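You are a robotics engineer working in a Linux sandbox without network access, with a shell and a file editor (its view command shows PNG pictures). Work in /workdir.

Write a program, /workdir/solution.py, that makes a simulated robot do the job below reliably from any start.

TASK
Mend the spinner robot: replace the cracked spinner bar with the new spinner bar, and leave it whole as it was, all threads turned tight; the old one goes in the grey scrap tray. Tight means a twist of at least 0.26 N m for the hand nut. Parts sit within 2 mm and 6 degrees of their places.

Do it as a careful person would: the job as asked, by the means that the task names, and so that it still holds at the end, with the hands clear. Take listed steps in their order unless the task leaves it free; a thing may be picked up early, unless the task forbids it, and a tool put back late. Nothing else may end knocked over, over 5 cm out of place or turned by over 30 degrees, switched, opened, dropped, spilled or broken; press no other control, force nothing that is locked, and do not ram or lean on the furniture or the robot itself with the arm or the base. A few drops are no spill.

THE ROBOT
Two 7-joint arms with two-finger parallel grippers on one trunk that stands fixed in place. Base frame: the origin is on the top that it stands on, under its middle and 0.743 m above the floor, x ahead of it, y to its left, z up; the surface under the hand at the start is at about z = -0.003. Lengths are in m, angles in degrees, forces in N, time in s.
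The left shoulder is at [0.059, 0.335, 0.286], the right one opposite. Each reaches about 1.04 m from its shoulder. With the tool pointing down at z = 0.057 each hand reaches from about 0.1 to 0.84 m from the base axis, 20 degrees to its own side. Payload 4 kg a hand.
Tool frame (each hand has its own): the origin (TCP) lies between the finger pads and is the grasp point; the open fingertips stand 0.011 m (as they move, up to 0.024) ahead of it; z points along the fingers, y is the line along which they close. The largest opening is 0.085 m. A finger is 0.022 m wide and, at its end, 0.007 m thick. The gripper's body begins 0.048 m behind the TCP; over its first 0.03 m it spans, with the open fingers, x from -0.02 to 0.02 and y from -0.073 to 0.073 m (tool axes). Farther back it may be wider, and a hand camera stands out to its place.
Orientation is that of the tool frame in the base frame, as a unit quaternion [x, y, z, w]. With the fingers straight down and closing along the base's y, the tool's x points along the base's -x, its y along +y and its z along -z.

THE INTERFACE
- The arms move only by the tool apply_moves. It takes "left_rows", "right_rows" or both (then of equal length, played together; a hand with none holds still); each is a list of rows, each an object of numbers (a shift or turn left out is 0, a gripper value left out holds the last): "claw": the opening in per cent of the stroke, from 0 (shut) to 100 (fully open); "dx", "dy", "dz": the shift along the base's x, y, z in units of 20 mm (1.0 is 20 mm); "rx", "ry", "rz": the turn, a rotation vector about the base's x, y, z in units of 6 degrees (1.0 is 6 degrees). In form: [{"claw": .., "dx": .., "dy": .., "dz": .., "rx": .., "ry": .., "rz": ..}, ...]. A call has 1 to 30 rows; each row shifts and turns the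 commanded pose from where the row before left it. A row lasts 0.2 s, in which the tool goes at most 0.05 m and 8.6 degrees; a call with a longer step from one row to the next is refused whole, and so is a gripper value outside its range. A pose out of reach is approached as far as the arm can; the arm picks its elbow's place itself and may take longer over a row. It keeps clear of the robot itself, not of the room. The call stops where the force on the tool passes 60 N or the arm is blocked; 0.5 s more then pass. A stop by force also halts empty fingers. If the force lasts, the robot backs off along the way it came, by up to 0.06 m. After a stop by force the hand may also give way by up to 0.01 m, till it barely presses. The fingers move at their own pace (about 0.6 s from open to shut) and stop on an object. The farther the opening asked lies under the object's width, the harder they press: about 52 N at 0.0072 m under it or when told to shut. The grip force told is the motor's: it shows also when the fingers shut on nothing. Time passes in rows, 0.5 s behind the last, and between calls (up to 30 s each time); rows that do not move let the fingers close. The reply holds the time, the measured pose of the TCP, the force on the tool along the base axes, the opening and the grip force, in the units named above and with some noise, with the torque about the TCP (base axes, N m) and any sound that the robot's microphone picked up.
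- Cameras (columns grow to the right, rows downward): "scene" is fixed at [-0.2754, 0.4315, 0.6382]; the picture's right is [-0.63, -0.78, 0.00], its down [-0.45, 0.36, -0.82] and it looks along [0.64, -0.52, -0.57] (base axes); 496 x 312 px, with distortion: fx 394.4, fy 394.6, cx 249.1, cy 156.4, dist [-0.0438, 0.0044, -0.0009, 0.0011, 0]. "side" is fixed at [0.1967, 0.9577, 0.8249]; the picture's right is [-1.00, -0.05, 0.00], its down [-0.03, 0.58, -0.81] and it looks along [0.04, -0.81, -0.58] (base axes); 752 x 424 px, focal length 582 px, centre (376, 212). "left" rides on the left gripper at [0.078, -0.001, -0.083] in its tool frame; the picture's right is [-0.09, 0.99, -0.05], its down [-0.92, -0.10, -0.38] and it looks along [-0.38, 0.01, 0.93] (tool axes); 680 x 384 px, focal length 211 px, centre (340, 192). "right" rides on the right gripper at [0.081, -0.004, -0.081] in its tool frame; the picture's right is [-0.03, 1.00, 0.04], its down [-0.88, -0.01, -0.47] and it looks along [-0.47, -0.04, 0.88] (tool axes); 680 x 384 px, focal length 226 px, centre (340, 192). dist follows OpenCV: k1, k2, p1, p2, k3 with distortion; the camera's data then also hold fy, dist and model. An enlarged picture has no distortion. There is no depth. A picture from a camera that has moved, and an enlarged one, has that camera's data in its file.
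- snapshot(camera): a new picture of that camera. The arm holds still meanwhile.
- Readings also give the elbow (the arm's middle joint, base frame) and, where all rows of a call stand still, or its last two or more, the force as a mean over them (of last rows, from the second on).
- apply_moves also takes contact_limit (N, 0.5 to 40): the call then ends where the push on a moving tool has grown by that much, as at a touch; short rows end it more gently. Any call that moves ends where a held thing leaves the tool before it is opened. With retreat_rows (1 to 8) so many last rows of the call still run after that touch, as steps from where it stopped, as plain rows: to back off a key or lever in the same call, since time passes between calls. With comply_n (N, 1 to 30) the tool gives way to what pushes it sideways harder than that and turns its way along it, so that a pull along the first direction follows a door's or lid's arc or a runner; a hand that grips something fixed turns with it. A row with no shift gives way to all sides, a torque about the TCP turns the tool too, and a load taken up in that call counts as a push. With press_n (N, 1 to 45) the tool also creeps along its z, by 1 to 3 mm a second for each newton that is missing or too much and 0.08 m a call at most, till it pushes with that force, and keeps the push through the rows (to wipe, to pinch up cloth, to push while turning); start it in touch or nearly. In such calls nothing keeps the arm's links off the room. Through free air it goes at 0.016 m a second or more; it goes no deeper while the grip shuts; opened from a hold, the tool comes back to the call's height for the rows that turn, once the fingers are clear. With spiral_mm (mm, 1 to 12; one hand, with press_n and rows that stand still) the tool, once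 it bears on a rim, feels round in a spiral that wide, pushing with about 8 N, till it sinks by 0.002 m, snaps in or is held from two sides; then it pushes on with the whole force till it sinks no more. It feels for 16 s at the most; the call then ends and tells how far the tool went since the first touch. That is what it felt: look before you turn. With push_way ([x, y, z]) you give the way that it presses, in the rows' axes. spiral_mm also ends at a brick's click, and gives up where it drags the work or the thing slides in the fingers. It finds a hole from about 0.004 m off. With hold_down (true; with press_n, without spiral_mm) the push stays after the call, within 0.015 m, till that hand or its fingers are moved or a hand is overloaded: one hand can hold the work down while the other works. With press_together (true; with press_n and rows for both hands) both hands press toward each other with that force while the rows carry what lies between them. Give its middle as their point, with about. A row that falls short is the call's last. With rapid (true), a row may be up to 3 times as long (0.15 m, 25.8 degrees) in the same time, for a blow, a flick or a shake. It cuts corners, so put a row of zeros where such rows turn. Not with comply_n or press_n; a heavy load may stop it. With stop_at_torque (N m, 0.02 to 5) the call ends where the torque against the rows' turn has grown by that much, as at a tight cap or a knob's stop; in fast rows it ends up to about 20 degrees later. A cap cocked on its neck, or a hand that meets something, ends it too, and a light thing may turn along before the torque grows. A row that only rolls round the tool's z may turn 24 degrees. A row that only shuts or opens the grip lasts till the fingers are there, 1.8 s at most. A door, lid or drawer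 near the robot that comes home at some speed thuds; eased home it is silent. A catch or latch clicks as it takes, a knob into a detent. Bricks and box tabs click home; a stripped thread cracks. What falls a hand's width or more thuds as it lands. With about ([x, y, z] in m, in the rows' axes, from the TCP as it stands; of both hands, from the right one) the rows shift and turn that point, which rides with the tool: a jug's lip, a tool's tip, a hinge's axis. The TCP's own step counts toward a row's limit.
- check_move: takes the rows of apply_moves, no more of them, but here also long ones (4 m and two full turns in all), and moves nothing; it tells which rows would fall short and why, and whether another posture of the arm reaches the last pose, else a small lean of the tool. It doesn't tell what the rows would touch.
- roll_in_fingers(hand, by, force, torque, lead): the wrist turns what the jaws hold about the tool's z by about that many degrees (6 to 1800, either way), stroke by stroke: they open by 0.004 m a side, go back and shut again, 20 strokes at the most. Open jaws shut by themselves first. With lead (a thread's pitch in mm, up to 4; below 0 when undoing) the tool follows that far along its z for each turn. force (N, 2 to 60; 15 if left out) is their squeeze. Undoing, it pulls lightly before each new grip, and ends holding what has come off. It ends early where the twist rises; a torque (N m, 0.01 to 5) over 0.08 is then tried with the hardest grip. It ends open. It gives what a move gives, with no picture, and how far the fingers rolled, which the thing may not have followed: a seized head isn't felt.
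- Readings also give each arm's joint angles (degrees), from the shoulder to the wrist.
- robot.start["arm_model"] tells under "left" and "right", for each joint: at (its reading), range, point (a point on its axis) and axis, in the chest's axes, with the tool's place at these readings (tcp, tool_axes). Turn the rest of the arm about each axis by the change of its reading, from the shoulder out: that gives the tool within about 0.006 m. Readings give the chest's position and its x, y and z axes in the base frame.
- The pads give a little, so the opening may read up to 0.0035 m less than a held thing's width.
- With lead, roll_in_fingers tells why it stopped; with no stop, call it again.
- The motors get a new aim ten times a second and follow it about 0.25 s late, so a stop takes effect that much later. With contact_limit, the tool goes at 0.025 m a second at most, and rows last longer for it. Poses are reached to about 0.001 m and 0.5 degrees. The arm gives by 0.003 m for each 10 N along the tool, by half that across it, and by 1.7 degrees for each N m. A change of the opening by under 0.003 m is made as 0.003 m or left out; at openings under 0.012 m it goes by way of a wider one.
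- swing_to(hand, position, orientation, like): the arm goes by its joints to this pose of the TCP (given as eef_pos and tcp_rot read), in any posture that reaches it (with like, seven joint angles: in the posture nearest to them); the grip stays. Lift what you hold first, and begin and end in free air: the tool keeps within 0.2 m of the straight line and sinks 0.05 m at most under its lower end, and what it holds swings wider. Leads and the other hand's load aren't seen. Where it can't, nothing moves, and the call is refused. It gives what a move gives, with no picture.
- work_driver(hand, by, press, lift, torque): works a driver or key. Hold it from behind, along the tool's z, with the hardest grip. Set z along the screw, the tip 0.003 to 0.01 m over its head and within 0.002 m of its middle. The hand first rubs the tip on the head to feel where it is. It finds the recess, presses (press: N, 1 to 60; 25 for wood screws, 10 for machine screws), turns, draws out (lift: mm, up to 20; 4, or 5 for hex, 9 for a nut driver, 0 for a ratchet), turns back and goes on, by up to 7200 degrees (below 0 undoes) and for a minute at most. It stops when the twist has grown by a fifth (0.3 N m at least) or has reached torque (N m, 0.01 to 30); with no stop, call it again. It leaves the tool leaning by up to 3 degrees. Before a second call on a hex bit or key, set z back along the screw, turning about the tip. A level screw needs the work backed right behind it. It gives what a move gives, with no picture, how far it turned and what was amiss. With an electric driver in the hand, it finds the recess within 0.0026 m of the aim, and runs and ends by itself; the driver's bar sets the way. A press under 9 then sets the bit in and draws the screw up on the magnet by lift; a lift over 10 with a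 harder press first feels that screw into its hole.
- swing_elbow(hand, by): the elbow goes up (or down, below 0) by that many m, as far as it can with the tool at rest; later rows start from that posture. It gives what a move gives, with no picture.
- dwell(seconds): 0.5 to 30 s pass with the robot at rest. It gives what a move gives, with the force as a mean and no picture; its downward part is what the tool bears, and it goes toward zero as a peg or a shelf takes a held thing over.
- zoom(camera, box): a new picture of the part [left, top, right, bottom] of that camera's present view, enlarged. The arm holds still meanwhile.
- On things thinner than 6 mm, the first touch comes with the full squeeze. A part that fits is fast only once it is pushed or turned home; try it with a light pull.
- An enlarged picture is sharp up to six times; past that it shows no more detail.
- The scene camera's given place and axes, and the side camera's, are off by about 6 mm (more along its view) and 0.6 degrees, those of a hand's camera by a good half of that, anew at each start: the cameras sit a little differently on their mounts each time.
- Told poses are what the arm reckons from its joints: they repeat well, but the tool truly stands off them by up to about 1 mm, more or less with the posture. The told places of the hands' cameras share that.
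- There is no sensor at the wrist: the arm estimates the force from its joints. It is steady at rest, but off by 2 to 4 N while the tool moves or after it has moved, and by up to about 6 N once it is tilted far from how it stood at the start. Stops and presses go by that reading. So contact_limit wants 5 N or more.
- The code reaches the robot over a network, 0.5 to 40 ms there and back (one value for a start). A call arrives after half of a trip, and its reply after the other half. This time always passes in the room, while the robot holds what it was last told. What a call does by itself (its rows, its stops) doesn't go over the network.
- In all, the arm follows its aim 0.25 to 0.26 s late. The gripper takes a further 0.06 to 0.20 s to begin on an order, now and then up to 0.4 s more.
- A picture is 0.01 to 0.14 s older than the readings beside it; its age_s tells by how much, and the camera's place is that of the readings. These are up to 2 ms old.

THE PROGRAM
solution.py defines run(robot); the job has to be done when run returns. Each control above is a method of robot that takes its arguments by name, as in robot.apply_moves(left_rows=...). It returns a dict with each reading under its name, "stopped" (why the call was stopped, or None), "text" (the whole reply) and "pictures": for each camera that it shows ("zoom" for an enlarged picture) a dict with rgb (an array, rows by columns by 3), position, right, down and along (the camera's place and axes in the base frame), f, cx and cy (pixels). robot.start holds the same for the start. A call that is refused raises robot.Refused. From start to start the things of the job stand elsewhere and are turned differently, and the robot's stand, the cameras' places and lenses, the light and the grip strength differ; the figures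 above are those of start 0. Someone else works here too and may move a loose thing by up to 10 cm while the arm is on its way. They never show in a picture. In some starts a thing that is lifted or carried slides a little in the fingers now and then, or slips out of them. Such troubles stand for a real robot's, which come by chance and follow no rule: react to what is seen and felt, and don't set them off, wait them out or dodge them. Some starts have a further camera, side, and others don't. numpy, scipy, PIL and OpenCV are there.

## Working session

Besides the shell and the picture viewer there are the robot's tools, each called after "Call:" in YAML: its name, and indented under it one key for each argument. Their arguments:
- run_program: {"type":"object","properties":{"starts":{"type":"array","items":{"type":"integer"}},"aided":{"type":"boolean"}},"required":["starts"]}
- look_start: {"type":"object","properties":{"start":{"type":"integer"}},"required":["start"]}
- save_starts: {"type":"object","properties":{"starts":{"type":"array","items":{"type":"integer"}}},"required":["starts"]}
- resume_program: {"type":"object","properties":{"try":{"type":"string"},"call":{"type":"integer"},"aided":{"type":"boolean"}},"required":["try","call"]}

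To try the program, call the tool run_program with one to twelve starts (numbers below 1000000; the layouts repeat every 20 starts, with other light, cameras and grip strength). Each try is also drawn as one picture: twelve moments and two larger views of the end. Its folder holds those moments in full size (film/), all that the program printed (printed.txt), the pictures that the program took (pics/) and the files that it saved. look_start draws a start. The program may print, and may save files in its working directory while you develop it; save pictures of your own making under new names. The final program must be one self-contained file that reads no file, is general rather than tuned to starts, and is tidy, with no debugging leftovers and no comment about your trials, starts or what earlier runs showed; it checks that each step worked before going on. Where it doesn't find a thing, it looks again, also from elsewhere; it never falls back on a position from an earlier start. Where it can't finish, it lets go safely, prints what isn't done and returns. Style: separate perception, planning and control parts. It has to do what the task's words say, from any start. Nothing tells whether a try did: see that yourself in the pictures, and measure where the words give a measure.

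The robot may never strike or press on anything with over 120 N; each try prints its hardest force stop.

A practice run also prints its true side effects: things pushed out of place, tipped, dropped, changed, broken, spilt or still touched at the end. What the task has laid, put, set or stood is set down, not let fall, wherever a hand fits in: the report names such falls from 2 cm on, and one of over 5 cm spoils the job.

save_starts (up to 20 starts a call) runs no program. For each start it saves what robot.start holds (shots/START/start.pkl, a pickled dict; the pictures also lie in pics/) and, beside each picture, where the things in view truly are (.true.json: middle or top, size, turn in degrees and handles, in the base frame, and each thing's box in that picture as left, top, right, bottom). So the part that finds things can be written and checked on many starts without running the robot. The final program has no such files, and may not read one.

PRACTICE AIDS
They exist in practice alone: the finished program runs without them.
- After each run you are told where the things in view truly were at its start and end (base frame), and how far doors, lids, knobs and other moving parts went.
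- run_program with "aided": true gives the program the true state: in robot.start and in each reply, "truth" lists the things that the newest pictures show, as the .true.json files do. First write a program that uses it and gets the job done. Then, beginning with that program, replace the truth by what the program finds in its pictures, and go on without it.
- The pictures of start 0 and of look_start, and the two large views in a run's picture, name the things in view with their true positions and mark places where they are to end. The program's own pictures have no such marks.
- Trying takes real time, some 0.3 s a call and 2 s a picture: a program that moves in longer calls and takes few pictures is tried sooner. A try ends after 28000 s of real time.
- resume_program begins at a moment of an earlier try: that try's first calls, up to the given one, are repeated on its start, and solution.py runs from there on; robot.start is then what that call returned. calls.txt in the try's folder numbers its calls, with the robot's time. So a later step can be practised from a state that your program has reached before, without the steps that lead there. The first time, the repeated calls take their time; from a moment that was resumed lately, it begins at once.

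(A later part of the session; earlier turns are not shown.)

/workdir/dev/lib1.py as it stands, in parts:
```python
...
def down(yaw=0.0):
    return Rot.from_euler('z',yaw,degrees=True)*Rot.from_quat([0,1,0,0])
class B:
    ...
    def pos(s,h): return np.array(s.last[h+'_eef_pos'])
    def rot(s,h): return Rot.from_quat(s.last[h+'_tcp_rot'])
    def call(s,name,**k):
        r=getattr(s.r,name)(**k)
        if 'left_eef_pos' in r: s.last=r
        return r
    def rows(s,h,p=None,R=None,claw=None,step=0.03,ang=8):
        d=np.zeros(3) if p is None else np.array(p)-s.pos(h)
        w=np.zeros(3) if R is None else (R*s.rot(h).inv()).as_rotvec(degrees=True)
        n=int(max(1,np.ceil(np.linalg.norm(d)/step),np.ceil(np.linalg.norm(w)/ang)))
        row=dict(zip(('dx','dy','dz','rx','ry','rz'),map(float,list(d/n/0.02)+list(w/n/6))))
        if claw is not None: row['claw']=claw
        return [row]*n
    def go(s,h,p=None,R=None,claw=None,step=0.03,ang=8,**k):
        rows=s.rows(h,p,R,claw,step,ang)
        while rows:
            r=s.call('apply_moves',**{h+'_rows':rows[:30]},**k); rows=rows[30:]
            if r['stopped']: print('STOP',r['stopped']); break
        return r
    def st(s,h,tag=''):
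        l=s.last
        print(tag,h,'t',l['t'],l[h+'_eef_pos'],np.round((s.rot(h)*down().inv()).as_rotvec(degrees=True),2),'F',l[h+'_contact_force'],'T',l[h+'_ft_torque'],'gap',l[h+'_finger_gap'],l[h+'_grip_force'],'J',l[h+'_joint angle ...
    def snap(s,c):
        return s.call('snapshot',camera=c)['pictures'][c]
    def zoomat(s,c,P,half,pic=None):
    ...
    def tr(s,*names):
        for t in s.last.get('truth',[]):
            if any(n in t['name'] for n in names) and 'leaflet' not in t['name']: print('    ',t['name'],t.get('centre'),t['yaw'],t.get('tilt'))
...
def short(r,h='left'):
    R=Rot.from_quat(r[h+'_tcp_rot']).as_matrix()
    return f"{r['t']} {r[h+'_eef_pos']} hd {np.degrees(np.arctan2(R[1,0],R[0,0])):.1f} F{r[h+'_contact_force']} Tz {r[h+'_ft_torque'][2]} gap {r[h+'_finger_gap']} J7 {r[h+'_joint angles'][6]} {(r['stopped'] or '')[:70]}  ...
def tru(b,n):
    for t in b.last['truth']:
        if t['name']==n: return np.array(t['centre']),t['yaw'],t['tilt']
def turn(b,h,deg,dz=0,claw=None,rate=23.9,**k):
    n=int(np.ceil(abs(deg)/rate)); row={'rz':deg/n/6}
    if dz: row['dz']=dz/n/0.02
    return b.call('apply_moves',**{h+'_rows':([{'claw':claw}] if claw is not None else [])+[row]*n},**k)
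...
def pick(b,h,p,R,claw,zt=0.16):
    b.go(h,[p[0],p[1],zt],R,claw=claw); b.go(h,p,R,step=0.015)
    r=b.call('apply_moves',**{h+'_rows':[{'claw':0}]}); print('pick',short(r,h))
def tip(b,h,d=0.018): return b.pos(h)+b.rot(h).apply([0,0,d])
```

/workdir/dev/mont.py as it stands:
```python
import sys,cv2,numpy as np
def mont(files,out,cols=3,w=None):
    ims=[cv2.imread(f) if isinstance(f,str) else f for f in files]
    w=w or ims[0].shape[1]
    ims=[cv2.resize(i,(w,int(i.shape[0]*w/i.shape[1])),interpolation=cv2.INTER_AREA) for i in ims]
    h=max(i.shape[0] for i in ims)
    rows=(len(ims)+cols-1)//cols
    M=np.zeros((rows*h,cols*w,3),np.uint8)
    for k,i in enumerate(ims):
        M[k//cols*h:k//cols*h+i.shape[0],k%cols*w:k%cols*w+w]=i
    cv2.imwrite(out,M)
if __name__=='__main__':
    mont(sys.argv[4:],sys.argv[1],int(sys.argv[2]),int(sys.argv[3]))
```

Call:
resume_program:
  try: "006_start2"
  call: 80
  aided: true

```text
start 2: the program ran to its end; ended at 248 s after 87 calls; force stops 0; side effects: none; picture: runs/007_start2/film.png
truly, at the start (base frame, m): spinner robot middle [0.35, 0.022, 0.052], turned -94.0 degrees; new spinner bar middle [0.248, 0.187, 0.011], turned -89.0 degrees; clamp collar middle [0.355, 0.021, 0.07], turned -94.0 degrees; hand nut middle [0.355, 0.021, 0.082], turned -94.0 degrees; shaft cap middle [0.355, 0.021, 0.1], turned -94.0 degrees; cracked spinner bar middle [0.355, 0.021, 0.06], turned -94.0 degrees; grey scrap tray top [0.323, -0.166, 0.008], turned 84.0 degrees; spinner robot leaflet middle [0.572, -0.026, 0.127], turned -91.0 degrees; scrap tray middle [0.323, -0.166, 0.017], turned 84.0 degrees; spinner work board middle [0.3, 0.028, -0.001], turned -98.0 degrees
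truly, at the end (base frame, m): spinner robot middle [0.35, 0.019, 0.052], turned -73.0 degrees; new spinner bar middle [0.248, 0.187, 0.011], turned -89.0 degrees; clamp collar middle [0.38, 0.218, 0.009], turned -71.0 degrees; hand nut middle [0.32, 0.149, 0.011], turned 120.0 degrees; shaft cap middle [0.38, 0.15, 0.012], turned -74.0 degrees; cracked spinner bar middle [0.323, -0.166, 0.015], turned -96.0 degrees; grey scrap tray top [0.323, -0.166, 0.008], turned 84.0 degrees; scrap tray middle [0.323, -0.166, 0.017], turned 84.0 degrees; spinner work board middle [0.3, 0.028, -0.001], turned -98.0 degrees; spinner robot leaflet middle [0.572, -0.026, 0.127], turned -91.0 degrees; insulating tape roll middle [0.631, 0.477, 0.004], turned -102.0 degrees
171.2 [0.3548, 0.0209, 0.1182] hd 85.7 F[0.8, -0.2, 0.3] Tz -0.14 gap 0.0312 J7 -82.1   (array([0.355, 0.021, 0.093]), 25.0, 0) (array([0.355, 0.021, 0.06 ]), -72.0, 0)
172.1 [0.3548, 0.021, 0.1208] hd 85.7 F[0.3, 0.5, -0.2] Tz -0.07 gap 0.0312 J7 -82.2   (array([0.355, 0.021, 0.096]), 25.0, 0) (array([0.355, 0.021, 0.06 ]), -72.0, 0)
173.0 [0.3546, 0.0208, 0.1228] hd 85.7 F[2.0, 0.3, -0.4] Tz -0.02 gap 0.0312 J7 -82.4   (array([0.355, 0.021, 0.098]), 25.0, 0) (array([0.355, 0.021, 0.06 ]), -72.0, 0)
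173.9 [0.3549, 0.0207, 0.1245] hd 85.7 F[0.5, 0.1, -0.7] Tz -0.13 gap 0.0312 J7 -82.6   (array([0.355, 0.021, 0.1  ]), 25.0, 0) (array([0.355, 0.021, 0.06 ]), -72.0, 0)
set 183.2 [0.3198, 0.1501, 0.0357] hd 179.9 F[0.6, 0.0, 0.4] Tz 0.06 gap 0.0312 J7 69.0 stopped in row 3 (left hand): the force on the tool changed by as much 
pick 191.7 [0.3555, 0.021, 0.0894] hd 180.0 F[0.9, 0.0, 0.5] Tz -0.12 gap 0.0269 J7 76.8  
194.0 [0.3551, 0.021, 0.1345] hd 180.0 F[0.9, 0.5, -0.3] Tz -0.21 gap 0.0269 J7 79.6  
     spinner robot [0.35, 0.019, 0.052] -73.0 0
     clamp collar [0.355, 0.02, 0.115] -71.0 0
set 200.4 [0.3803, 0.219, 0.0288] hd 180.0 F[0.0, 1.1, 1.4] Tz -0.03 gap 0.0269 J7 86.0 stopped in row 6 (left hand): the force on the tool changed by as much 
pick 211.9 [0.3551, 0.0211, 0.0782] hd -72.0 F[-0.4, -0.3, 0.2] Tz 0.0 gap 0.0305 J7 -16.1  
212.9 [0.3549, 0.0213, 0.0792] hd -72.0 F[0.2, -0.5, -1.8] Tz -0.03 gap 0.0305 J7 -16.1   (array([0.35 , 0.019, 0.052]), -73.0, 0)
213.9 [0.355, 0.0213, 0.0817] hd -72.0 F[0.5, -1.0, -1.4] Tz -0.08 gap 0.0305 J7 -15.9   (array([0.35 , 0.019, 0.052]), -73.0, 0)
214.8 [0.3551, 0.0213, 0.0831] hd -72.0 F[-0.2, -0.3, -2.4] Tz -0.08 gap 0.0305 J7 -15.7   (array([0.35 , 0.019, 0.052]), -73.0, 0)
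215.7 [0.3551, 0.0212, 0.0853] hd -72.0 F[0.3, -0.7, -1.2] Tz -0.03 gap 0.0305 J7 -15.5   (array([0.35 , 0.019, 0.052]), -73.0, 0)
216.6 [0.355, 0.0211, 0.0877] hd -72.0 F[0.6, 0.5, -1.3] Tz -0.1 gap 0.0305 J7 -15.3   (array([0.35 , 0.019, 0.052]), -73.0, 0)
set 225.3 [0.3232, -0.1661, 0.0331] hd -95.9 F[0.9, 0.7, 0.8] Tz 0.0 gap 0.0305 J7 -1.3 stopped in row 7 (left hand): the force on the tool changed by as much 
STOP stopped in row 5 (left hand): the arm was blocked (hand on the other arm); the commanded pose is now the measured one
```

```bash
cd /workdir; R=$(ls -d runs/* | tail -1); head -8 $R/printed.txt | cut -c1-220; ls $R/pics/*zoom.png | xargs -n1 basename | tr '\n' ' '; python3 dev/mont.py dev/a.png 3 600 $(ls $R/pics/*zoom.png | tail -16 | sed -n '1,2p;3p;5,10p;16p')
```

```text
171.2 [0.3548, 0.0209, 0.1182] hd 85.7 F[0.8, -0.2, 0.3] Tz -0.14 gap 0.0312 J7 -82.1   (array([0.355, 0.021, 0.093]), 25.0, 0) (array([0.355, 0.021, 0.06 ]), -72.0, 0)
172.1 [0.3548, 0.021, 0.1208] hd 85.7 F[0.3, 0.5, -0.2] Tz -0.07 gap 0.0312 J7 -82.2   (array([0.355, 0.021, 0.096]), 25.0, 0) (array([0.355, 0.021, 0.06 ]), -72.0, 0)
173.0 [0.3546, 0.0208, 0.1228] hd 85.7 F[2.0, 0.3, -0.4] Tz -0.02 gap 0.0312 J7 -82.4   (array([0.355, 0.021, 0.098]), 25.0, 0) (array([0.355, 0.021, 0.06 ]), -72.0, 0)
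173.9 [0.3549, 0.0207, 0.1245] hd 85.7 F[0.5, 0.1, -0.7] Tz -0.13 gap 0.0312 J7 -82.6   (array([0.355, 0.021, 0.1  ]), 25.0, 0) (array([0.355, 0.021, 0.06 ]), -72.0, 0)
set 183.2 [0.3198, 0.1501, 0.0357] hd 179.9 F[0.6, 0.0, 0.4] Tz 0.06 gap 0.0312 J7 69.0 stopped in row 3 (left hand): the force on the tool changed by as much 
pick 191.7 [0.3555, 0.021, 0.0894] hd 180.0 F[0.9, 0.0, 0.5] Tz -0.12 gap 0.0269 J7 76.8  
194.0 [0.3551, 0.021, 0.1345] hd 180.0 F[0.9, 0.5, -0.3] Tz -0.21 gap 0.0269 J7 79.6  
     spinner robot [0.35, 0.019, 0.052] -73.0 0
111_zoom.png 121_zoom.png 125_zoom.png 127_zoom.png 134_zoom.png 142_zoom.png 147_zoom.png 159_zoom.png 172_zoom.png 174_zoom.png 178_zoom.png 180_zoom.png 184_zoom.png 186_zoom.png 191_zoom.png 196_zoom.png 
```

View /workdir/dev/a.png

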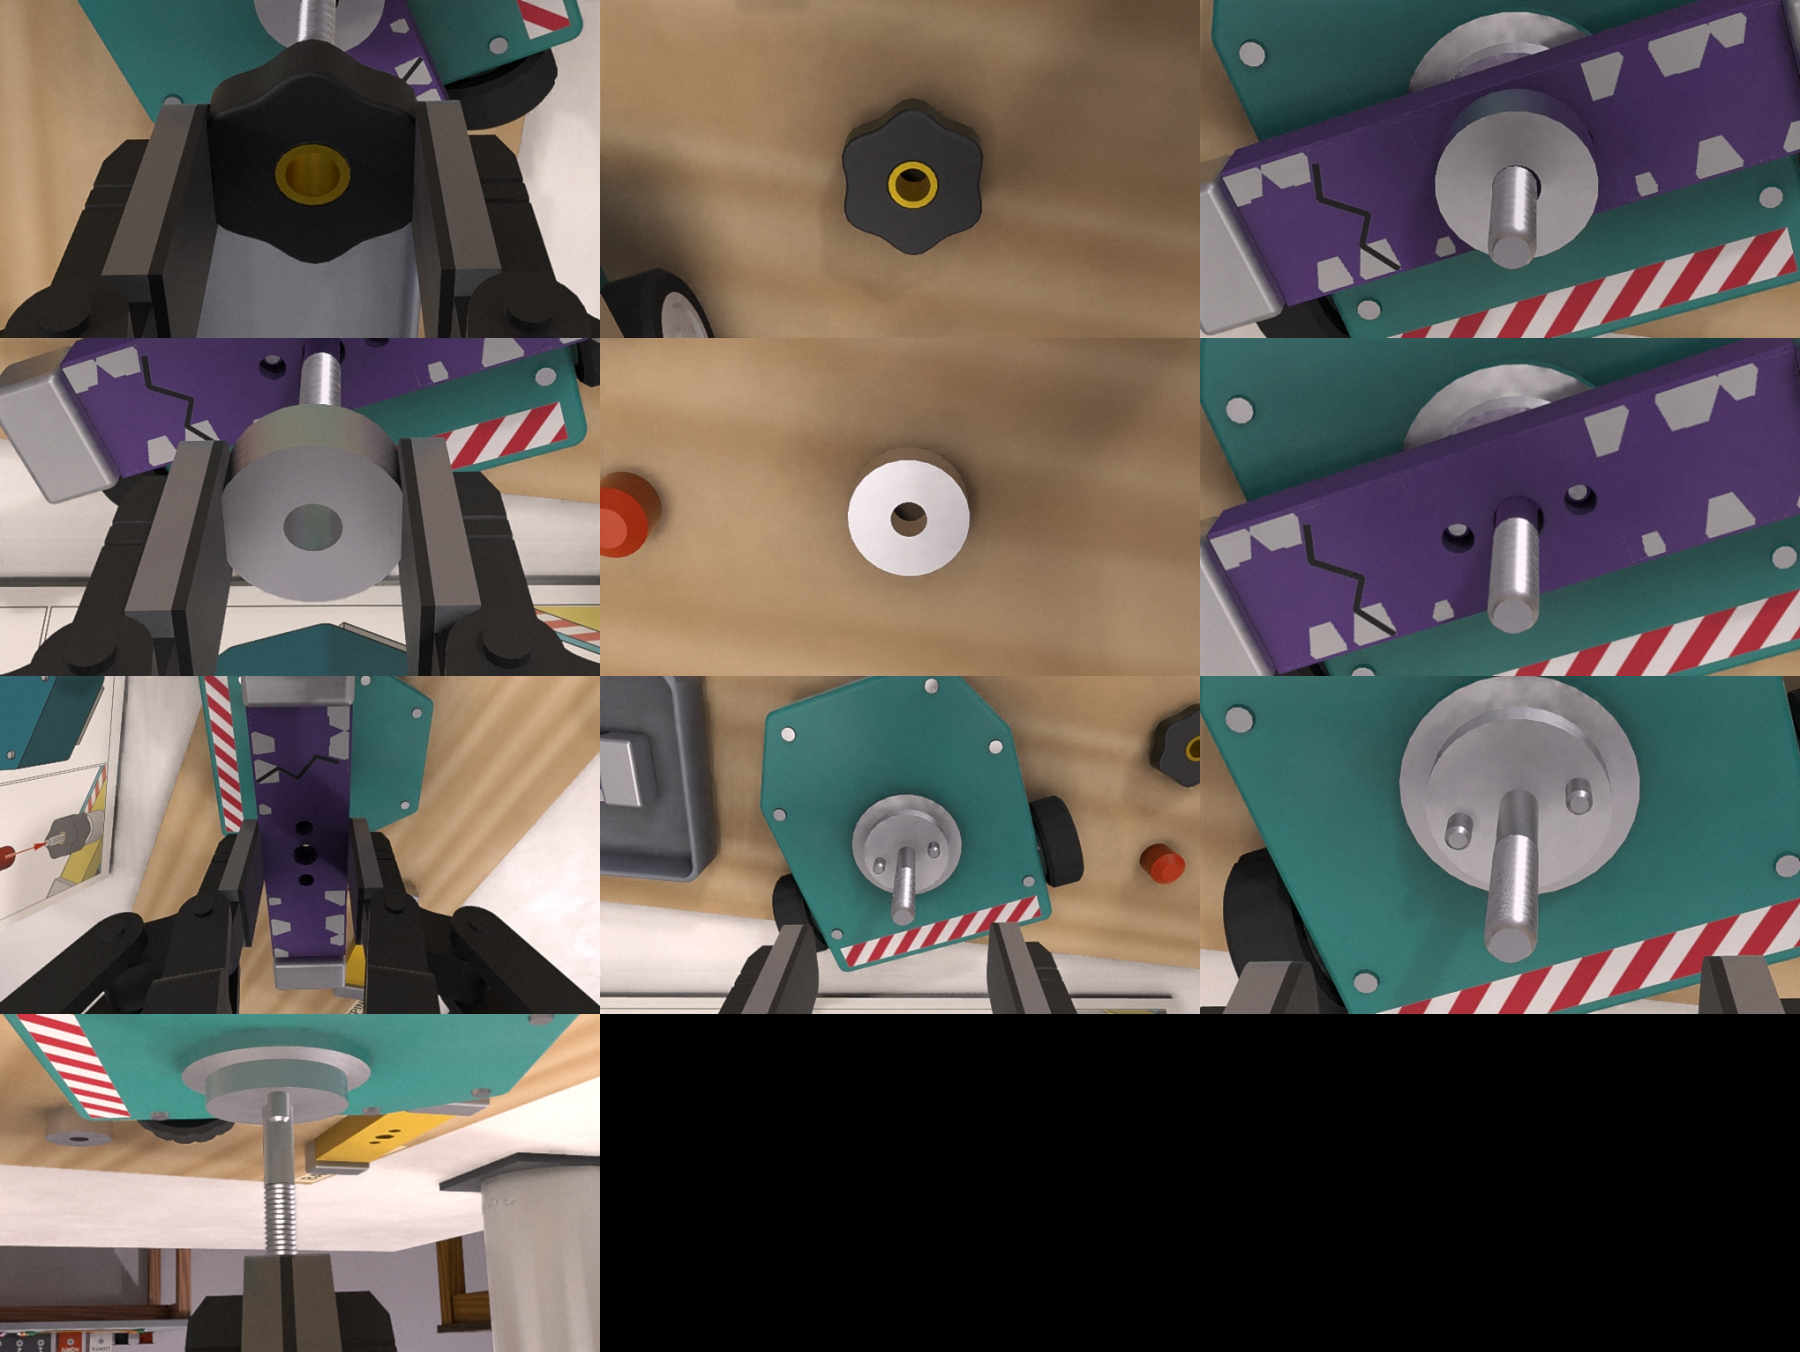

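```bash
cd /workdir; ls runs; tail -24 runs/007_start2/calls.txt | tr '\n' ';'; cat dev/lib1.py > solution.py; cat >> solution.py <<'E'
def fine(b,h,p,R=None,n=3):
    for i in range(n):
        e=np.array(p)-b.pos(h)
        if np.linalg.norm(e[:2])<0.0002: break
        b.call('apply_moves',**{h+'_rows':b.rows(h,p,R)+[{}]}); print('  fine',(e*1000).round(1),((np.array(p)-b.pos(h))*1000).round(1))
def lower(b,h,d,lim=6):
    r=b.call('apply_moves',**{h+'_rows':[{'dz':-d/20/0.02}]*20},contact_limit=lim); print('lower',short(r,h))
def run(robot):
    b=B(robot); h='left'
    b.go('right',b.pos('right')+[0,-0.05,0.15]); b.go('left',[0.40,0.50,0.3],down(120))
    n,ny,_=tru(b,'new spinner bar'); ny=-89; c=np.array([0.3552,0.0208,0]); phi=-72.5
    h='right'
    pick(b,h,np.array([0.248,0.187,0.029]),down(ny+180),65); b.go(h,b.pos(h)+[0,0,0.12]); b.st(h)
    b.go(h,c+[0,0,0.135],down(phi+180)); fine(b,h,c+[0,0,0.13]); b.zoomat(h,tip(b,h),0.06); b.zoomat(h,tip(b,h),0.025); b.tr('new','spinner robot')
    lower(b,h,0.06); b.tr('new','spinner robot')
    b.call('apply_moves',right_rows=[{'claw':55}]); b.go(h,c+[0,0,0.16]); b.zoomat(h,c+[0,0,0.05],0.07); b.tr('new','spinner robot')
    b.go(h,[0.40,-0.50,0.3]); h='left'
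    pick(b,h,np.array([0.38,0.2183,0.029]),down(90),55); b.go(h,b.pos(h)+[0,0,0.12])
    b.go(h,c+[0,0,0.135]); fine(b,h,c+[0,0,0.13]); b.zoomat(h,tip(b,h),0.06); b.tr('collar'); lower(b,h,0.05)
    b.call('apply_moves',left_rows=[{'claw':55}]); b.go(h,c+[0,0,0.16]); b.snap(h); b.tr('new','spinner robot','collar')
    pick(b,h,np.array([0.32,0.1493,0.030]),down(0),60); b.go(h,b.pos(h)+[0,0,0.12]); b.go(h,c+[0,0,0.135]); turn(b,h,240)
    fine(b,h,c+[0,0,0.13]); b.zoomat(h,tip(b,h),0.06); b.tr('nut'); lower(b,h,0.03); b.tr('nut')
    for i in range(9):
        if i: b.call('apply_moves',left_rows=[{'claw':30}])
        r=turn(b,h,-240,press_n=10)
        print(i,short(r),tru(b,'hand nut'),tru(b,'new spinner bar'))
        r=turn(b,h,240,claw=52); print('    back',r['left_eef_pos'])
E
```

```text
002_start0
003_start0
003_start2
004_start2
005_start2
006_start2
007_start2
144 232.1 s zoom;145 232.1 s snapshot;146 232.1 s zoom;147 235.1 s apply_moves;148 236.1 s dwell;149 236.1 s snapshot;150 236.1 s zoom;151 236.1 s snapshot;152 236.2 s zoom;153 239.1 s apply_moves;154 240.1 s dwell;155 240.1 s snapshot;156 240.1 s zoom;157 240.1 s snapshot;158 240.2 s zoom;159 241.3 s apply_moves;160 242.3 s dwell;161 242.3 s snapshot;162 242.3 s zoom;163 245.3 s apply_moves;164 247.3 s apply_moves;165 248.4 s dwell;166 248.4 s snapshot;167 248.4 s zoom;
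```

Call:
resume_program:
  try: "007_start2"
  call: 167
  aided: true

```text
start 2: the program ran to its end; ended at 431 s after 72 calls; force stops 0; side effects: spinner bar is still touched; picture: runs/008_start2/film.png
truly, at the start (base frame, m): spinner robot middle [0.35, 0.022, 0.052], turned -94.0 degrees; new spinner bar middle [0.248, 0.187, 0.011], turned -89.0 degrees; clamp collar middle [0.355, 0.021, 0.07], turned -94.0 degrees; hand nut middle [0.355, 0.021, 0.082], turned -94.0 degrees; shaft cap middle [0.355, 0.021, 0.1], turned -94.0 degrees; cracked spinner bar middle [0.355, 0.021, 0.06], turned -94.0 degrees; grey scrap tray top [0.323, -0.166, 0.008], turned 84.0 degrees; spinner robot leaflet middle [0.572, -0.026, 0.127], turned -91.0 degrees; scrap tray middle [0.323, -0.166, 0.017], turned 84.0 degrees; spinner work board middle [0.3, 0.028, -0.001], turned -98.0 degrees
truly, at the end (base frame, m): spinner robot middle [0.347, 0.019, 0.052], turned -149.0 degrees; new spinner bar middle [0.349, 0.015, 0.06], turned -147.0 degrees; clamp collar middle [0.348, 0.015, 0.07], turned -142.0 degrees; hand nut middle [0.349, 0.015, 0.086], turned -72.0 degrees; shaft cap middle [0.38, 0.15, 0.012], turned -74.0 degrees; cracked spinner bar middle [0.324, -0.167, 0.015], turned -96.0 degrees; grey scrap tray top [0.323, -0.166, 0.008], turned 84.0 degrees; spinner work board middle [0.3, 0.028, -0.001], turned -98.0 degrees; scrap tray middle [0.323, -0.166, 0.017], turned 84.0 degrees; spinner robot leaflet middle [0.572, -0.026, 0.127], turned -91.0 degrees; battery charger middle [0.54, -0.63, 0.013], turned -112.0 degrees; grease tin middle [0.606, -0.45, 0.011], turned -50.0 degrees
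: the force on the tool changed by as muc 
     spinner robot [0.351, 0.019, 0.052] -73.0 0
     new spinner bar [0.356, 0.02, 0.06] -72.0 0
     clamp collar [0.355, 0.021, 0.07] -71.0 0
pick 303.3 [0.3195, 0.1481, 0.031] hd 180.0 F[1.2, 1.3, 0.5] Tz -0.06 gap 0.0312 J7 68.7  
  fine [ 0.4  0.9 -4.6] [-0.7 -0.9  0.5]
  fine [-0.7 -0.9  0.5] [ 0.2 -0.3 -0.6]
  fine [ 0.2 -0.3 -0.6] [-0.2  0.4  0. ]
     hand nut [0.355, 0.02, 0.11] 0.0 0
lower 316.0 [0.3552, 0.0208, 0.1112] hd 60.3 F[0.5, 1.9, 0.4] Tz -0.13 gap 0.0312 J7 -55.6 stopped in row 14 (left hand): the force on the tool changed by as muc 
     hand nut [0.355, 0.02, 0.091] 0.0 0
0 322.8 [0.3549, 0.0205, 0.1101] hd -179.9 F[-1.7, 3.7, 10.5] Tz -0.05 gap 0.0312 J7 134.7   (array([0.356, 0.02 , 0.09 ]), 120.0, 0) (array([0.356, 0.02 , 0.06 ]), -73.0, 0)
    back [0.355, 0.0199, 0.1064]
1 335.4 [0.3551, 0.0204, 0.1051] hd -179.8 F[-0.7, 2.8, 7.9] Tz 0.0 gap 0.0307 J7 141.6   (array([0.356, 0.02 , 0.089]), -120.0, 0) (array([0.356, 0.02 , 0.06 ]), -73.0, 0)
    back [0.3556, 0.0195, 0.1006]
2 347.9 [0.3547, 0.0203, 0.0994] hd 180.0 F[-1.6, 0.3, 8.6] Tz -0.03 gap 0.0307 J7 153.0   (array([0.356, 0.02 , 0.089]), 0.0, 0) (array([0.356, 0.02 , 0.06 ]), -73.0, 0)
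    back [0.3551, 0.0203, 0.0954]
3 360.9 [0.3553, 0.0204, 0.0942] hd -179.8 F[-0.4, 1.8, 8.3] Tz -0.05 gap 0.0307 J7 146.7   (array([0.356, 0.02 , 0.088]), 120.0, 0) (array([0.356, 0.02 , 0.06 ]), -73.0, 0)
    back [0.3549, 0.0194, 0.0896]
4 373.6 [0.3552, 0.0201, 0.0891] hd -179.8 F[0.3, 2.9, 8.9] Tz -0.04 gap 0.0307 J7 152.3   (array([0.356, 0.02 , 0.087]), -120.0, 0) (array([0.356, 0.02 , 0.06 ]), -73.0, 0)
    back [0.3552, 0.0202, 0.0862]
5 386.5 [0.3556, 0.0186, 0.0875] hd -179.1 F[-0.7, -0.5, 8.8] Tz 0.07 gap 0.0307 J7 150.9   (array([0.356, 0.018, 0.086]), 1.0, 0) (array([0.356, 0.019, 0.06 ]), -127.0, 0)
    back [0.3546, 0.0204, 0.0831]
6 399.4 [0.3569, 0.0194, 0.0793] hd -178.7 F[0.9, 0.1, 9.3] Tz 0.45 gap 0.0312 J7 146.2   (array([0.359, 0.019, 0.086]), 121.0, 0) (array([0.358, 0.019, 0.06 ]), 4.0, 0)
    back [0.3555, 0.02, 0.0742]
7 412.7 [0.3569, 0.0185, 0.0752] hd -178.9 F[0.2, 0.3, 7.5] Tz 0.28 gap 0.0348 J7 141.6   (array([0.361, 0.018, 0.086]), 102.0, 0) (array([0.36 , 0.018, 0.06 ]), 9.0, 0)
    back [0.3552, 0.0192, 0.0707]
8 425.7 [0.358, 0.0202, 0.0715] hd -179.1 F[1.3, -0.3, 8.1] Tz -0.11 gap 0.0336 J7 148.0   (array([0.364, 0.02 , 0.086]), 72.0, 0) (array([0.363, 0.02 , 0.06 ]), -4.0, 0)
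    back [0.3551, 0.0195, 0.0682]
```

```bash
cd /workdir; R=$(ls -d runs/* | tail -1); head -40 $R/printed.txt | cut -c1-200
```

```text
pick 260.0 [0.2487, 0.1878, 0.0294] hd -89.0 F[0.3, 0.0, 1.0] Tz -0.05 gap 0.0305 J7 -143.0  
 right t 261.5 [0.2485, 0.1874, 0.149] [ 0.13  0.13 90.97] F [2.3, 0.2, -0.9] T [0.12, 0.31, -0.02] gap 0.0305 52.7 J [82.5, 41.5, 23.1, 78.2, -17.0, 63.8, -146.1] None
  fine [ 0.4  0.6 -5.7] [0.  0.3 0.7]
  fine [0.  0.3 0.7] [-0.1 -1.3 -0.1]
  fine [-0.1 -1.3 -0.1] [0.3 0.7 0. ]
     spinner robot [0.35, 0.019, 0.052] -73.0 0
     new spinner bar [0.355, 0.02, 0.112] -72.0 0
lower 270.7 [0.3553, 0.0207, 0.0784] hd -72.6 F[-1.1, -0.9, 2.7] Tz -0.14 gap 0.0305 J7 -108.0 stopped in row 19 (right hand): the force on the tool changed by as mu 
     spinner robot [0.35, 0.019, 0.052] -73.0 0
     new spinner bar [0.356, 0.02, 0.06] -72.0 0
     spinner robot [0.35, 0.019, 0.052] -73.0 0
     new spinner bar [0.356, 0.02, 0.06] -72.0 0
pick 284.1 [0.3799, 0.2191, 0.0291] hd -90.2 F[0.9, 0.6, -0.1] Tz -0.07 gap 0.0269 J7 8.6  
  fine [-0.7  0.3 -3.7] [-0.5  0.  -0.8]
  fine [-0.5  0.  -0.8] [-0.1 -0.4 -0.1]
  fine [-0.1 -0.4 -0.1] [-0.1 -0.4 -0.1]
     clamp collar [0.356, 0.021, 0.111] -71.0 0
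lower 294.5 [0.3551, 0.02, 0.0893] hd -90.3 F[1.8, -0.2, 0.9] Tz -0.08 gap 0.0264 J7 0.6 stopped in row 18 (left hand): the force on the tool changed by as muc 
     spinner robot [0.351, 0.019, 0.052] -73.0 0
     new spinner bar [0.356, 0.02, 0.06] -72.0 0
     clamp collar [0.355, 0.021, 0.07] -71.0 0
pick 303.3 [0.3195, 0.1481, 0.031] hd 180.0 F[1.2, 1.3, 0.5] Tz -0.06 gap 0.0312 J7 68.7  
  fine [ 0.4  0.9 -4.6] [-0.7 -0.9  0.5]
  fine [-0.7 -0.9  0.5] [ 0.2 -0.3 -0.6]
  fine [ 0.2 -0.3 -0.6] [-0.2  0.4  0. ]
     hand nut [0.355, 0.02, 0.11] 0.0 0
lower 316.0 [0.3552, 0.0208, 0.1112] hd 60.3 F[0.5, 1.9, 0.4] Tz -0.13 gap 0.0312 J7 -55.6 stopped in row 14 (left hand): the force on the tool changed by as muc 
     hand nut [0.355, 0.02, 0.091] 0.0 0
0 322.8 [0.3549, 0.0205, 0.1101] hd -179.9 F[-1.7, 3.7, 10.5] Tz -0.05 gap 0.0312 J7 134.7   (array([0.356, 0.02 , 0.09 ]), 120.0, 0) (array([0.356, 0.02 , 0.06 ]), -73.0, 0)
    back [0.355, 0.0199, 0.1064]
1 335.4 [0.3551, 0.0204, 0.1051] hd -179.8 F[-0.7, 2.8, 7.9] Tz 0.0 gap 0.0307 J7 141.6   (array([0.356, 0.02 , 0.089]), -120.0, 0) (array([0.356, 0.02 , 0.06 ]), -73.0, 0)
    back [0.3556, 0.0195, 0.1006]
2 347.9 [0.3547, 0.0203, 0.0994] hd 180.0 F[-1.6, 0.3, 8.6] Tz -0.03 gap 0.0307 J7 153.0   (array([0.356, 0.02 , 0.089]), 0.0, 0) (array([0.356, 0.02 , 0.06 ]), -73.0, 0)
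    back [0.3551, 0.0203, 0.0954]
3 360.9 [0.3553, 0.0204, 0.0942] hd -179.8 F[-0.4, 1.8, 8.3] Tz -0.05 gap 0.0307 J7 146.7   (array([0.356, 0.02 , 0.088]), 120.0, 0) (array([0.356, 0.02 , 0.06 ]), -73.0, 0)
    back [0.3549, 0.0194, 0.0896]
4 373.6 [0.3552, 0.0201, 0.0891] hd -179.8 F[0.3, 2.9, 8.9] Tz -0.04 gap 0.0307 J7 152.3   (array([0.356, 0.02 , 0.087]), -120.0, 0) (array([0.356, 0.02 , 0.06 ]), -73.0, 0)
    back [0.3552, 0.0202, 0.0862]
5 386.5 [0.3556, 0.0186, 0.0875] hd -179.1 F[-0.7, -0.5, 8.8] Tz 0.07 gap 0.0307 J7 150.9   (array([0.356, 0.018, 0.086]), 1.0, 0) (array([0.356, 0.019, 0.06 ]), -127.0, 0)
    back [0.3546, 0.0204, 0.0831]
```

```bash
cd /workdir; grep -E " 316.0 " runs/008_start2/calls.txt; cat dev/lib1.py > solution.py; cat >> solution.py <<'E'
def run(robot):
    b=B(robot); h='left'; z=b.pos(h)[2]
    b.snap(h)
    for i in range(10):
        r=b.call('apply_moves',left_rows=[{'claw':30},{'dz':-0.1}]+[{'rz':-240/6/11,'dz':-0.00083/11/0.02}]*11+[{'dz':0.1}],stop_at_torque=0.2)
        print(i,short(r),tru(b,'hand nut'),tru(b,'spinner robot')[1])
        if r['stopped']: print(r['text'])
        z-=0.00083
        hd=np.degrees(np.arctan2(*b.rot(h).as_matrix()[1::-1,0]))
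        r=turn(b,h,(60-hd+30)%360-30,z-b.pos(h)[2],claw=52); print('    back',short(r))
    r=b.call('apply_moves',left_rows=[{'claw':0},{'dz':-0.15},{'dz':-0.15},{},{}]); print(short(r))
E
```

```text
213 316.0 s apply_moves
```

Call:
resume_program:
  try: "008_start2"
  call: 213
  aided: true

```text
start 2: the program ran to its end; ended at 391 s after 22 calls; force stops 0; side effects: spinner knob is still touched; picture: runs/009_start2/film.png
truly, at the start (base frame, m): spinner robot middle [0.35, 0.022, 0.052], turned -94.0 degrees; new spinner bar middle [0.248, 0.187, 0.011], turned -89.0 degrees; clamp collar middle [0.355, 0.021, 0.07], turned -94.0 degrees; hand nut middle [0.355, 0.021, 0.082], turned -94.0 degrees; shaft cap middle [0.355, 0.021, 0.1], turned -94.0 degrees; cracked spinner bar middle [0.355, 0.021, 0.06], turned -94.0 degrees; grey scrap tray top [0.323, -0.166, 0.008], turned 84.0 degrees; spinner robot leaflet middle [0.572, -0.026, 0.127], turned -91.0 degrees; scrap tray middle [0.323, -0.166, 0.017], turned 84.0 degrees; spinner work board middle [0.3, 0.028, -0.001], turned -98.0 degrees
truly, at the end (base frame, m): spinner robot middle [0.351, 0.018, 0.052], turned -79.0 degrees; new spinner bar middle [0.356, 0.019, 0.06], turned -79.0 degrees; clamp collar middle [0.356, 0.019, 0.07], turned -78.0 degrees; hand nut middle [0.356, 0.019, 0.086], turned -120.0 degrees; shaft cap middle [0.38, 0.15, 0.012], turned -74.0 degrees; cracked spinner bar middle [0.323, -0.167, 0.015], turned -96.0 degrees; grey scrap tray top [0.323, -0.166, 0.008], turned 84.0 degrees; spinner work board middle [0.3, 0.028, -0.001], turned -98.0 degrees; scrap tray middle [0.323, -0.166, 0.017], turned 84.0 degrees; spinner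 robot leaflet middle [0.572, -0.026, 0.127], turned -91.0 degrees; battery charger middle [0.54, -0.63, 0.013], turned -112.0 degrees; grease tin middle [0.606, -0.45, 0.011], turned -50.0 degrees
e: 0.0
right_joint angles: [8.9, 12.9, 44.9, 96.9, -9.6, 74.4, -34.7]
right_elbow: [0.159, -0.3221, 0.6948]
left joints allow a turn about the tool's z of: [280.0, -190.0]
chest position: [0.0, -0.0001, 0.2858]
chest axes: [[1.0, 0.0, 0.0], [0.0, 1.0, 0.0], [0.0, 0.0, 1.0]]
stops so far: 1
stopped in row 6 (left hand): the torque grew by the amount asked; the commanded pose is now the measured one
    back 355.9 [0.3557, 0.0194, 0.1066] hd 60.0 F[0.9, 0.5, 0.1] Tz -0.23 gap 0.0444 J7 -56.0  
6 358.0 [0.3554, 0.02, 0.1059] hd 53.7 F[-1.0, 0.7, 0.6] Tz -0.01 gap 0.0312 J7 -52.3 stopped in row 3 (left hand): the torque grew by the amount asked; the  (array([0.356, 0.02 , 0.088]), -127.0, 0) -74.0
t: 358.0
left_eef_pos: [0.3554, 0.02, 0.1059]
left_tcp_rot: [0.892, 0.452, 0.005, -0.003]
left_contact_force: [-1.0, 0.7, 0.6]
left_ft_torque: [-0.21, -0.07, -0.01]
left_finger_gap: 0.0312
left_grip_force: 30.3
left_joint angles: [89.0, 48.2, 69.8, 108.1, -51.0, 62.7, -52.3]
left_elbow: [0.0751, 0.0131, 0.562]
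right_eef_pos: [0.4004, -0.5006, 0.2984]
right_tcp_rot: [0.806, -0.592, -0.002, -0.001]
right_contact_force: [-0.1, 1.9, 1.1]
right_ft_torque: [-0.32, 0.03, -0.03]
right_finger_gap: 0.0468
right_grip_force: 0.0
right_joint angles: [8.9, 12.9, 44.9, 96.9, -9.6, 74.4, -34.7]
right_elbow: [0.1582, -0.3219, 0.695]
left joints allow a turn about the tool's z of: [340.0, -140.0]
chest position: [0.0, -0.0001, 0.2858]
chest axes: [[1.0, 0.0, 0.0], [0.0, 1.0, 0.0], [0.0, 0.0, 1.0]]
stops so far: 1
stopped in row 3 (left hand): the torque grew by the amount asked; the commanded pose is now the measured one
    back 359.1 [0.3551, 0.0205, 0.1044] hd 60.5 F[0.3, 1.0, -2.9] Tz -0.17 gap 0.0444 J7 -58.0  
7 366.5 [0.3559, 0.0195, 0.105] hd -179.5 F[0.4, 0.3, 2.7] Tz -0.18 gap 0.0312 J7 85.6   (array([0.356, 0.019, 0.087]), 1.0, 0) -79.0
    back 370.4 [0.3553, 0.0201, 0.1045] hd 60.1 F[1.0, 0.2, 0.0] Tz -0.1 gap 0.0439 J7 -56.7  
8 375.5 [0.3556, 0.0194, 0.1033] hd 180.0 F[2.7, -1.5, 0.1] Tz 0.01 gap 0.0312 J7 82.4   (array([0.356, 0.019, 0.087]), 120.0, 0) -79.0
    back 379.7 [0.3552, 0.0195, 0.1038] hd 60.0 F[0.7, 0.5, -0.2] Tz -0.13 gap 0.0439 J7 -56.0  
9 385.1 [0.3552, 0.0195, 0.1026] hd 179.9 F[0.7, 0.9, 3.3] Tz -0.12 gap 0.0312 J7 84.5   (array([0.356, 0.019, 0.086]), -120.0, 0) -79.0
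    back 389.0 [0.3556, 0.0197, 0.1026] hd 60.1 F[-0.1, 0.2, -0.6] Tz -0.14 gap 0.0439 J7 -55.9  
391.0 [0.3559, 0.02, 0.1023] hd 60.1 F[-3.2, 3.0, 14.1] Tz -0.1 gap 0.0307 J7 -56.1
```

```bash
cd /workdir; tail -1 runs/009_start2/calls.txt; cat dev/lib1.py > solution.py; cat >> solution.py <<'E'
def run(robot):
    b=B(robot); h='left'; z=b.pos(h)[2]
    b.snap(h)
    b.call('apply_moves',left_rows=[{'dz':0.3},{'claw':52}])
    b.call('swing_elbow',hand=h,by=0.2); b.st(h); print(b.last['left_elbow'])
    for i in range(3):
        r=b.call('apply_moves',left_rows=[{'claw':0},{'dz':-0.2}]+[{'rz':-240/6/11,'dz':-0.00083/11/0.02}]*11+[{'dz':0.2}])
        print(i,short(r),tru(b,'hand nut'),tru(b,'spinner robot')[1])
        z-=0.00083
        r=turn(b,h,240,z-b.pos(h)[2],claw=52)
    for k in range(3):
        r=b.call('apply_moves',left_rows=[{'claw':0},{'dz':-0.25},{'dz':-0.25},{},{}]); print(short(r))
        y0=tru(b,'spinner robot')[1]
        for i in range(20):
            r=turn(b,h,-12); n=tru(b,'hand nut'); y=tru(b,'spinner robot')[1]
            print(r['left_ft_torque'][2],r['left_contact_force'][2],n[0][2],n[1],y,r.get('heard',''),end=' | ')
            if abs(y-y0)>15: print(); return
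        b.call('apply_moves',left_rows=[{'dz':0.5}]); z-=0.00083
        r=turn(b,h,240,z-b.pos(h)[2],claw=52)
E
```

```text
235 391.0 s apply_moves
```

Call:
resume_program:
  try: "009_start2"
  call: 235
  aided: true

```text
start 2: the program ran to its end; ended at 454 s after 44 calls; force stops 0; side effects: spinner knob is still touched; picture: runs/010_start2/film.png
truly, at the start (base frame, m): spinner robot middle [0.35, 0.022, 0.052], turned -94.0 degrees; new spinner bar middle [0.248, 0.187, 0.011], turned -89.0 degrees; clamp collar middle [0.355, 0.021, 0.07], turned -94.0 degrees; hand nut middle [0.355, 0.021, 0.082], turned -94.0 degrees; shaft cap middle [0.355, 0.021, 0.1], turned -94.0 degrees; cracked spinner bar middle [0.355, 0.021, 0.06], turned -94.0 degrees; grey scrap tray top [0.323, -0.166, 0.008], turned 84.0 degrees; spinner robot leaflet middle [0.572, -0.026, 0.127], turned -91.0 degrees; scrap tray middle [0.323, -0.166, 0.017], turned 84.0 degrees; spinner work board middle [0.3, 0.028, -0.001], turned -98.0 degrees
truly, at the end (base frame, m): spinner robot middle [0.354, 0.019, 0.052], turned -102.0 degrees; new spinner bar middle [0.359, 0.018, 0.06], turned -103.0 degrees; clamp collar middle [0.359, 0.018, 0.07], turned -101.0 degrees; hand nut middle [0.359, 0.018, 0.082], turned -130.0 degrees; shaft cap middle [0.38, 0.149, 0.012], turned -74.0 degrees; cracked spinner bar middle [0.324, -0.167, 0.015], turned -96.0 degrees; grey scrap tray top [0.323, -0.166, 0.008], turned 84.0 degrees; spinner work board middle [0.3, 0.028, -0.001], turned -98.0 degrees; scrap tray middle [0.323, -0.166, 0.017], turned 84.0 degrees; spinner robot leaflet middle [0.572, -0.026, 0.127], turned -91.0 degrees; battery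 charger middle [0.54, -0.63, 0.013], turned -112.0 degrees; grease tin middle [0.606, -0.45, 0.011], turned -50.0 degrees
 left t 395.4 [0.3555, 0.0189, 0.1028] [   0.83    0.28 -119.9 ] F [-0.1, 1.1, 0.2] T [-0.23, -0.23, -0.1] gap 0.0449 0.0 J [58.6, 31.7, 17.0, 107.0, -11.9, 43.1, -95.4] None
[0.1809, 0.1429, 0.643]
0 400.3 [0.3559, 0.0195, 0.102] hd -180.0 F[3.5, 1.2, 1.1] Tz -0.16 gap 0.0312 J7 86.9   (array([0.356, 0.019, 0.085]), 0.0, 0) -79.0
1 409.2 [0.3554, 0.0195, 0.0993] hd -179.9 F[0.8, -0.1, 0.9] Tz -0.03 gap 0.0312 J7 82.9   (array([0.356, 0.019, 0.084]), 120.0, 0) -79.0
2 417.9 [0.3551, 0.0193, 0.0999] hd -179.8 F[0.5, 0.8, 0.7] Tz -0.08 gap 0.0312 J7 82.5   (array([0.356, 0.019, 0.083]), -119.0, 0) -79.0
424.0 [0.3556, 0.0189, 0.0991] hd 60.1 F[-3.8, 3.4, 23.7] Tz -0.07 gap 0.0307 J7 -56.1  
-0.09 24.0 0.083 -132.0 -79.0  | -0.1 22.5 0.083 -144.0 -79.0  | -0.08 23.4 0.083 -156.0 -79.0  | -0.11 22.8 0.083 -168.0 -79.0  | -0.01 24.1 0.083 180.0 -79.0  | 0.02 22.6 0.083 168.0 -79.0  | -0.06 21.0 0.083 156.0 -79.0  | -0.17 20.1 0.083 144.0 -79.0  | -0.03 20.6 0.083 132.0 -79.0  | -0.1 20.1 0.083 120.0 -79.0  | -0.06 19.5 0.083 108.0 -79.0  | -0.04 19.3 0.083 96.0 -79.0  | -0.01 19.3 0.083 84.0 -79.0  | -0.11 19.0 0.083 72.0 -79.0  | -0.05 18.1 0.083 60.0 -79.0  | -0.06 19.0 0.083 48.0 -79.0  | 0.01 19.1 0.083 36.0 -79.0  | -0.07 19.6 0.083 24.0 -79.0  | -0.08 17.7 0.083 12.0 -79.0  | -0.05 17.9 0.083 0.0 -79.0  | 445.6 [0.3559, 0.0193, 0.1009] hd 60.2 F[-4.1, 3.2, 23.7] Tz -0.15 gap 0.0312 J7 -46.6  
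-0.03 22.8 0.083 -12.0 -79.0  | -0.05 22.3 0.083 -24.0 -79.0  | -0.13 22.7 0.083 -36.0 -79.0  | -0.09 21.6 0.082 -48.0 -79.0  | -0.11 22.0 0.082 -60.0 -79.0  | 0.13 21.2 0.082 -72.0 -79.0  | 0.13 24.8 0.082 -83.0 -79.0  | 0.54 25.0 0.082 -95.0 -79.0  | 0.51 19.7 0.082 -107.0 -84.0  | 0.0 23.6 0.082 -119.0 -92.0  | 0.24 22.6 0.082 -130.0 -102.0  |
```

```bash
cd /workdir; tail -1 runs/010_start2/calls.txt; cat dev/lib1.py > solution.py; cat >> solution.py <<'E'
def run(robot):
    b=B(robot); h='left'; z=b.pos(h)[2]
    b.snap(h)
    b.call('apply_moves',left_rows=[{'dz':0.5},{'claw':52},{},{}]); print(short(b.last),tru(b,'hand nut'),tru(b,'spinner robot')[1])
    c=tru(b,'hand nut')[0]
    b.go(h,c+[0,0,0.019]); b.call('apply_moves',left_rows=[{'claw':0}]+[{'dz':-0.2}]*5+[{}]); print(short(b.last))
    y0=tru(b,'spinner robot')[1]
    for i in range(25):
        r=turn(b,h,-4); n=tru(b,'hand nut'); y=tru(b,'spinner robot')[1]
        print(r['left_ft_torque'][2],r['left_contact_force'][2],n[1]-y,y,r.get('heard',''),end=' | ')
        if abs(y-y0)>15: print(); break
    b.call('apply_moves',left_rows=[{'dz':0.2}]*5+[{'claw':52},{},{}]); print(short(b.last),tru(b,'hand nut'),tru(b,'spinner robot')[1])
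    b.go(h,c+[0,0,0.08]); c=tru(b,'hand nut')[0]
    pick(b,h,np.array([0.38,0.1495,0.030]),down(150),55); b.go(h,b.pos(h)+[0,0,0.12]); b.go(h,c+[0,0,0.055]); b.zoomat(h,tip(b,h),0.03); b.tr('cap','nut')
    r=b.call('apply_moves',left_rows=[{'dz':-0.05}]*25,contact_limit=6); print(short(r)); b.tr('cap')
    for i in range(8):
        r=b.call('apply_moves',left_rows=[{'dz':-0.075},{}]); print(short(r),tru(b,'shaft cap'))
        if r['left_contact_force'][2]>25: break
    r=b.call('apply_moves',left_rows=[{'dz':r['left_contact_force'][2]*0.0003/0.02},{'claw':50}]); b.go(h,c+[0,0,0.15]); b.snap(h)
E
```

```text
279 453.7 s apply_moves
```

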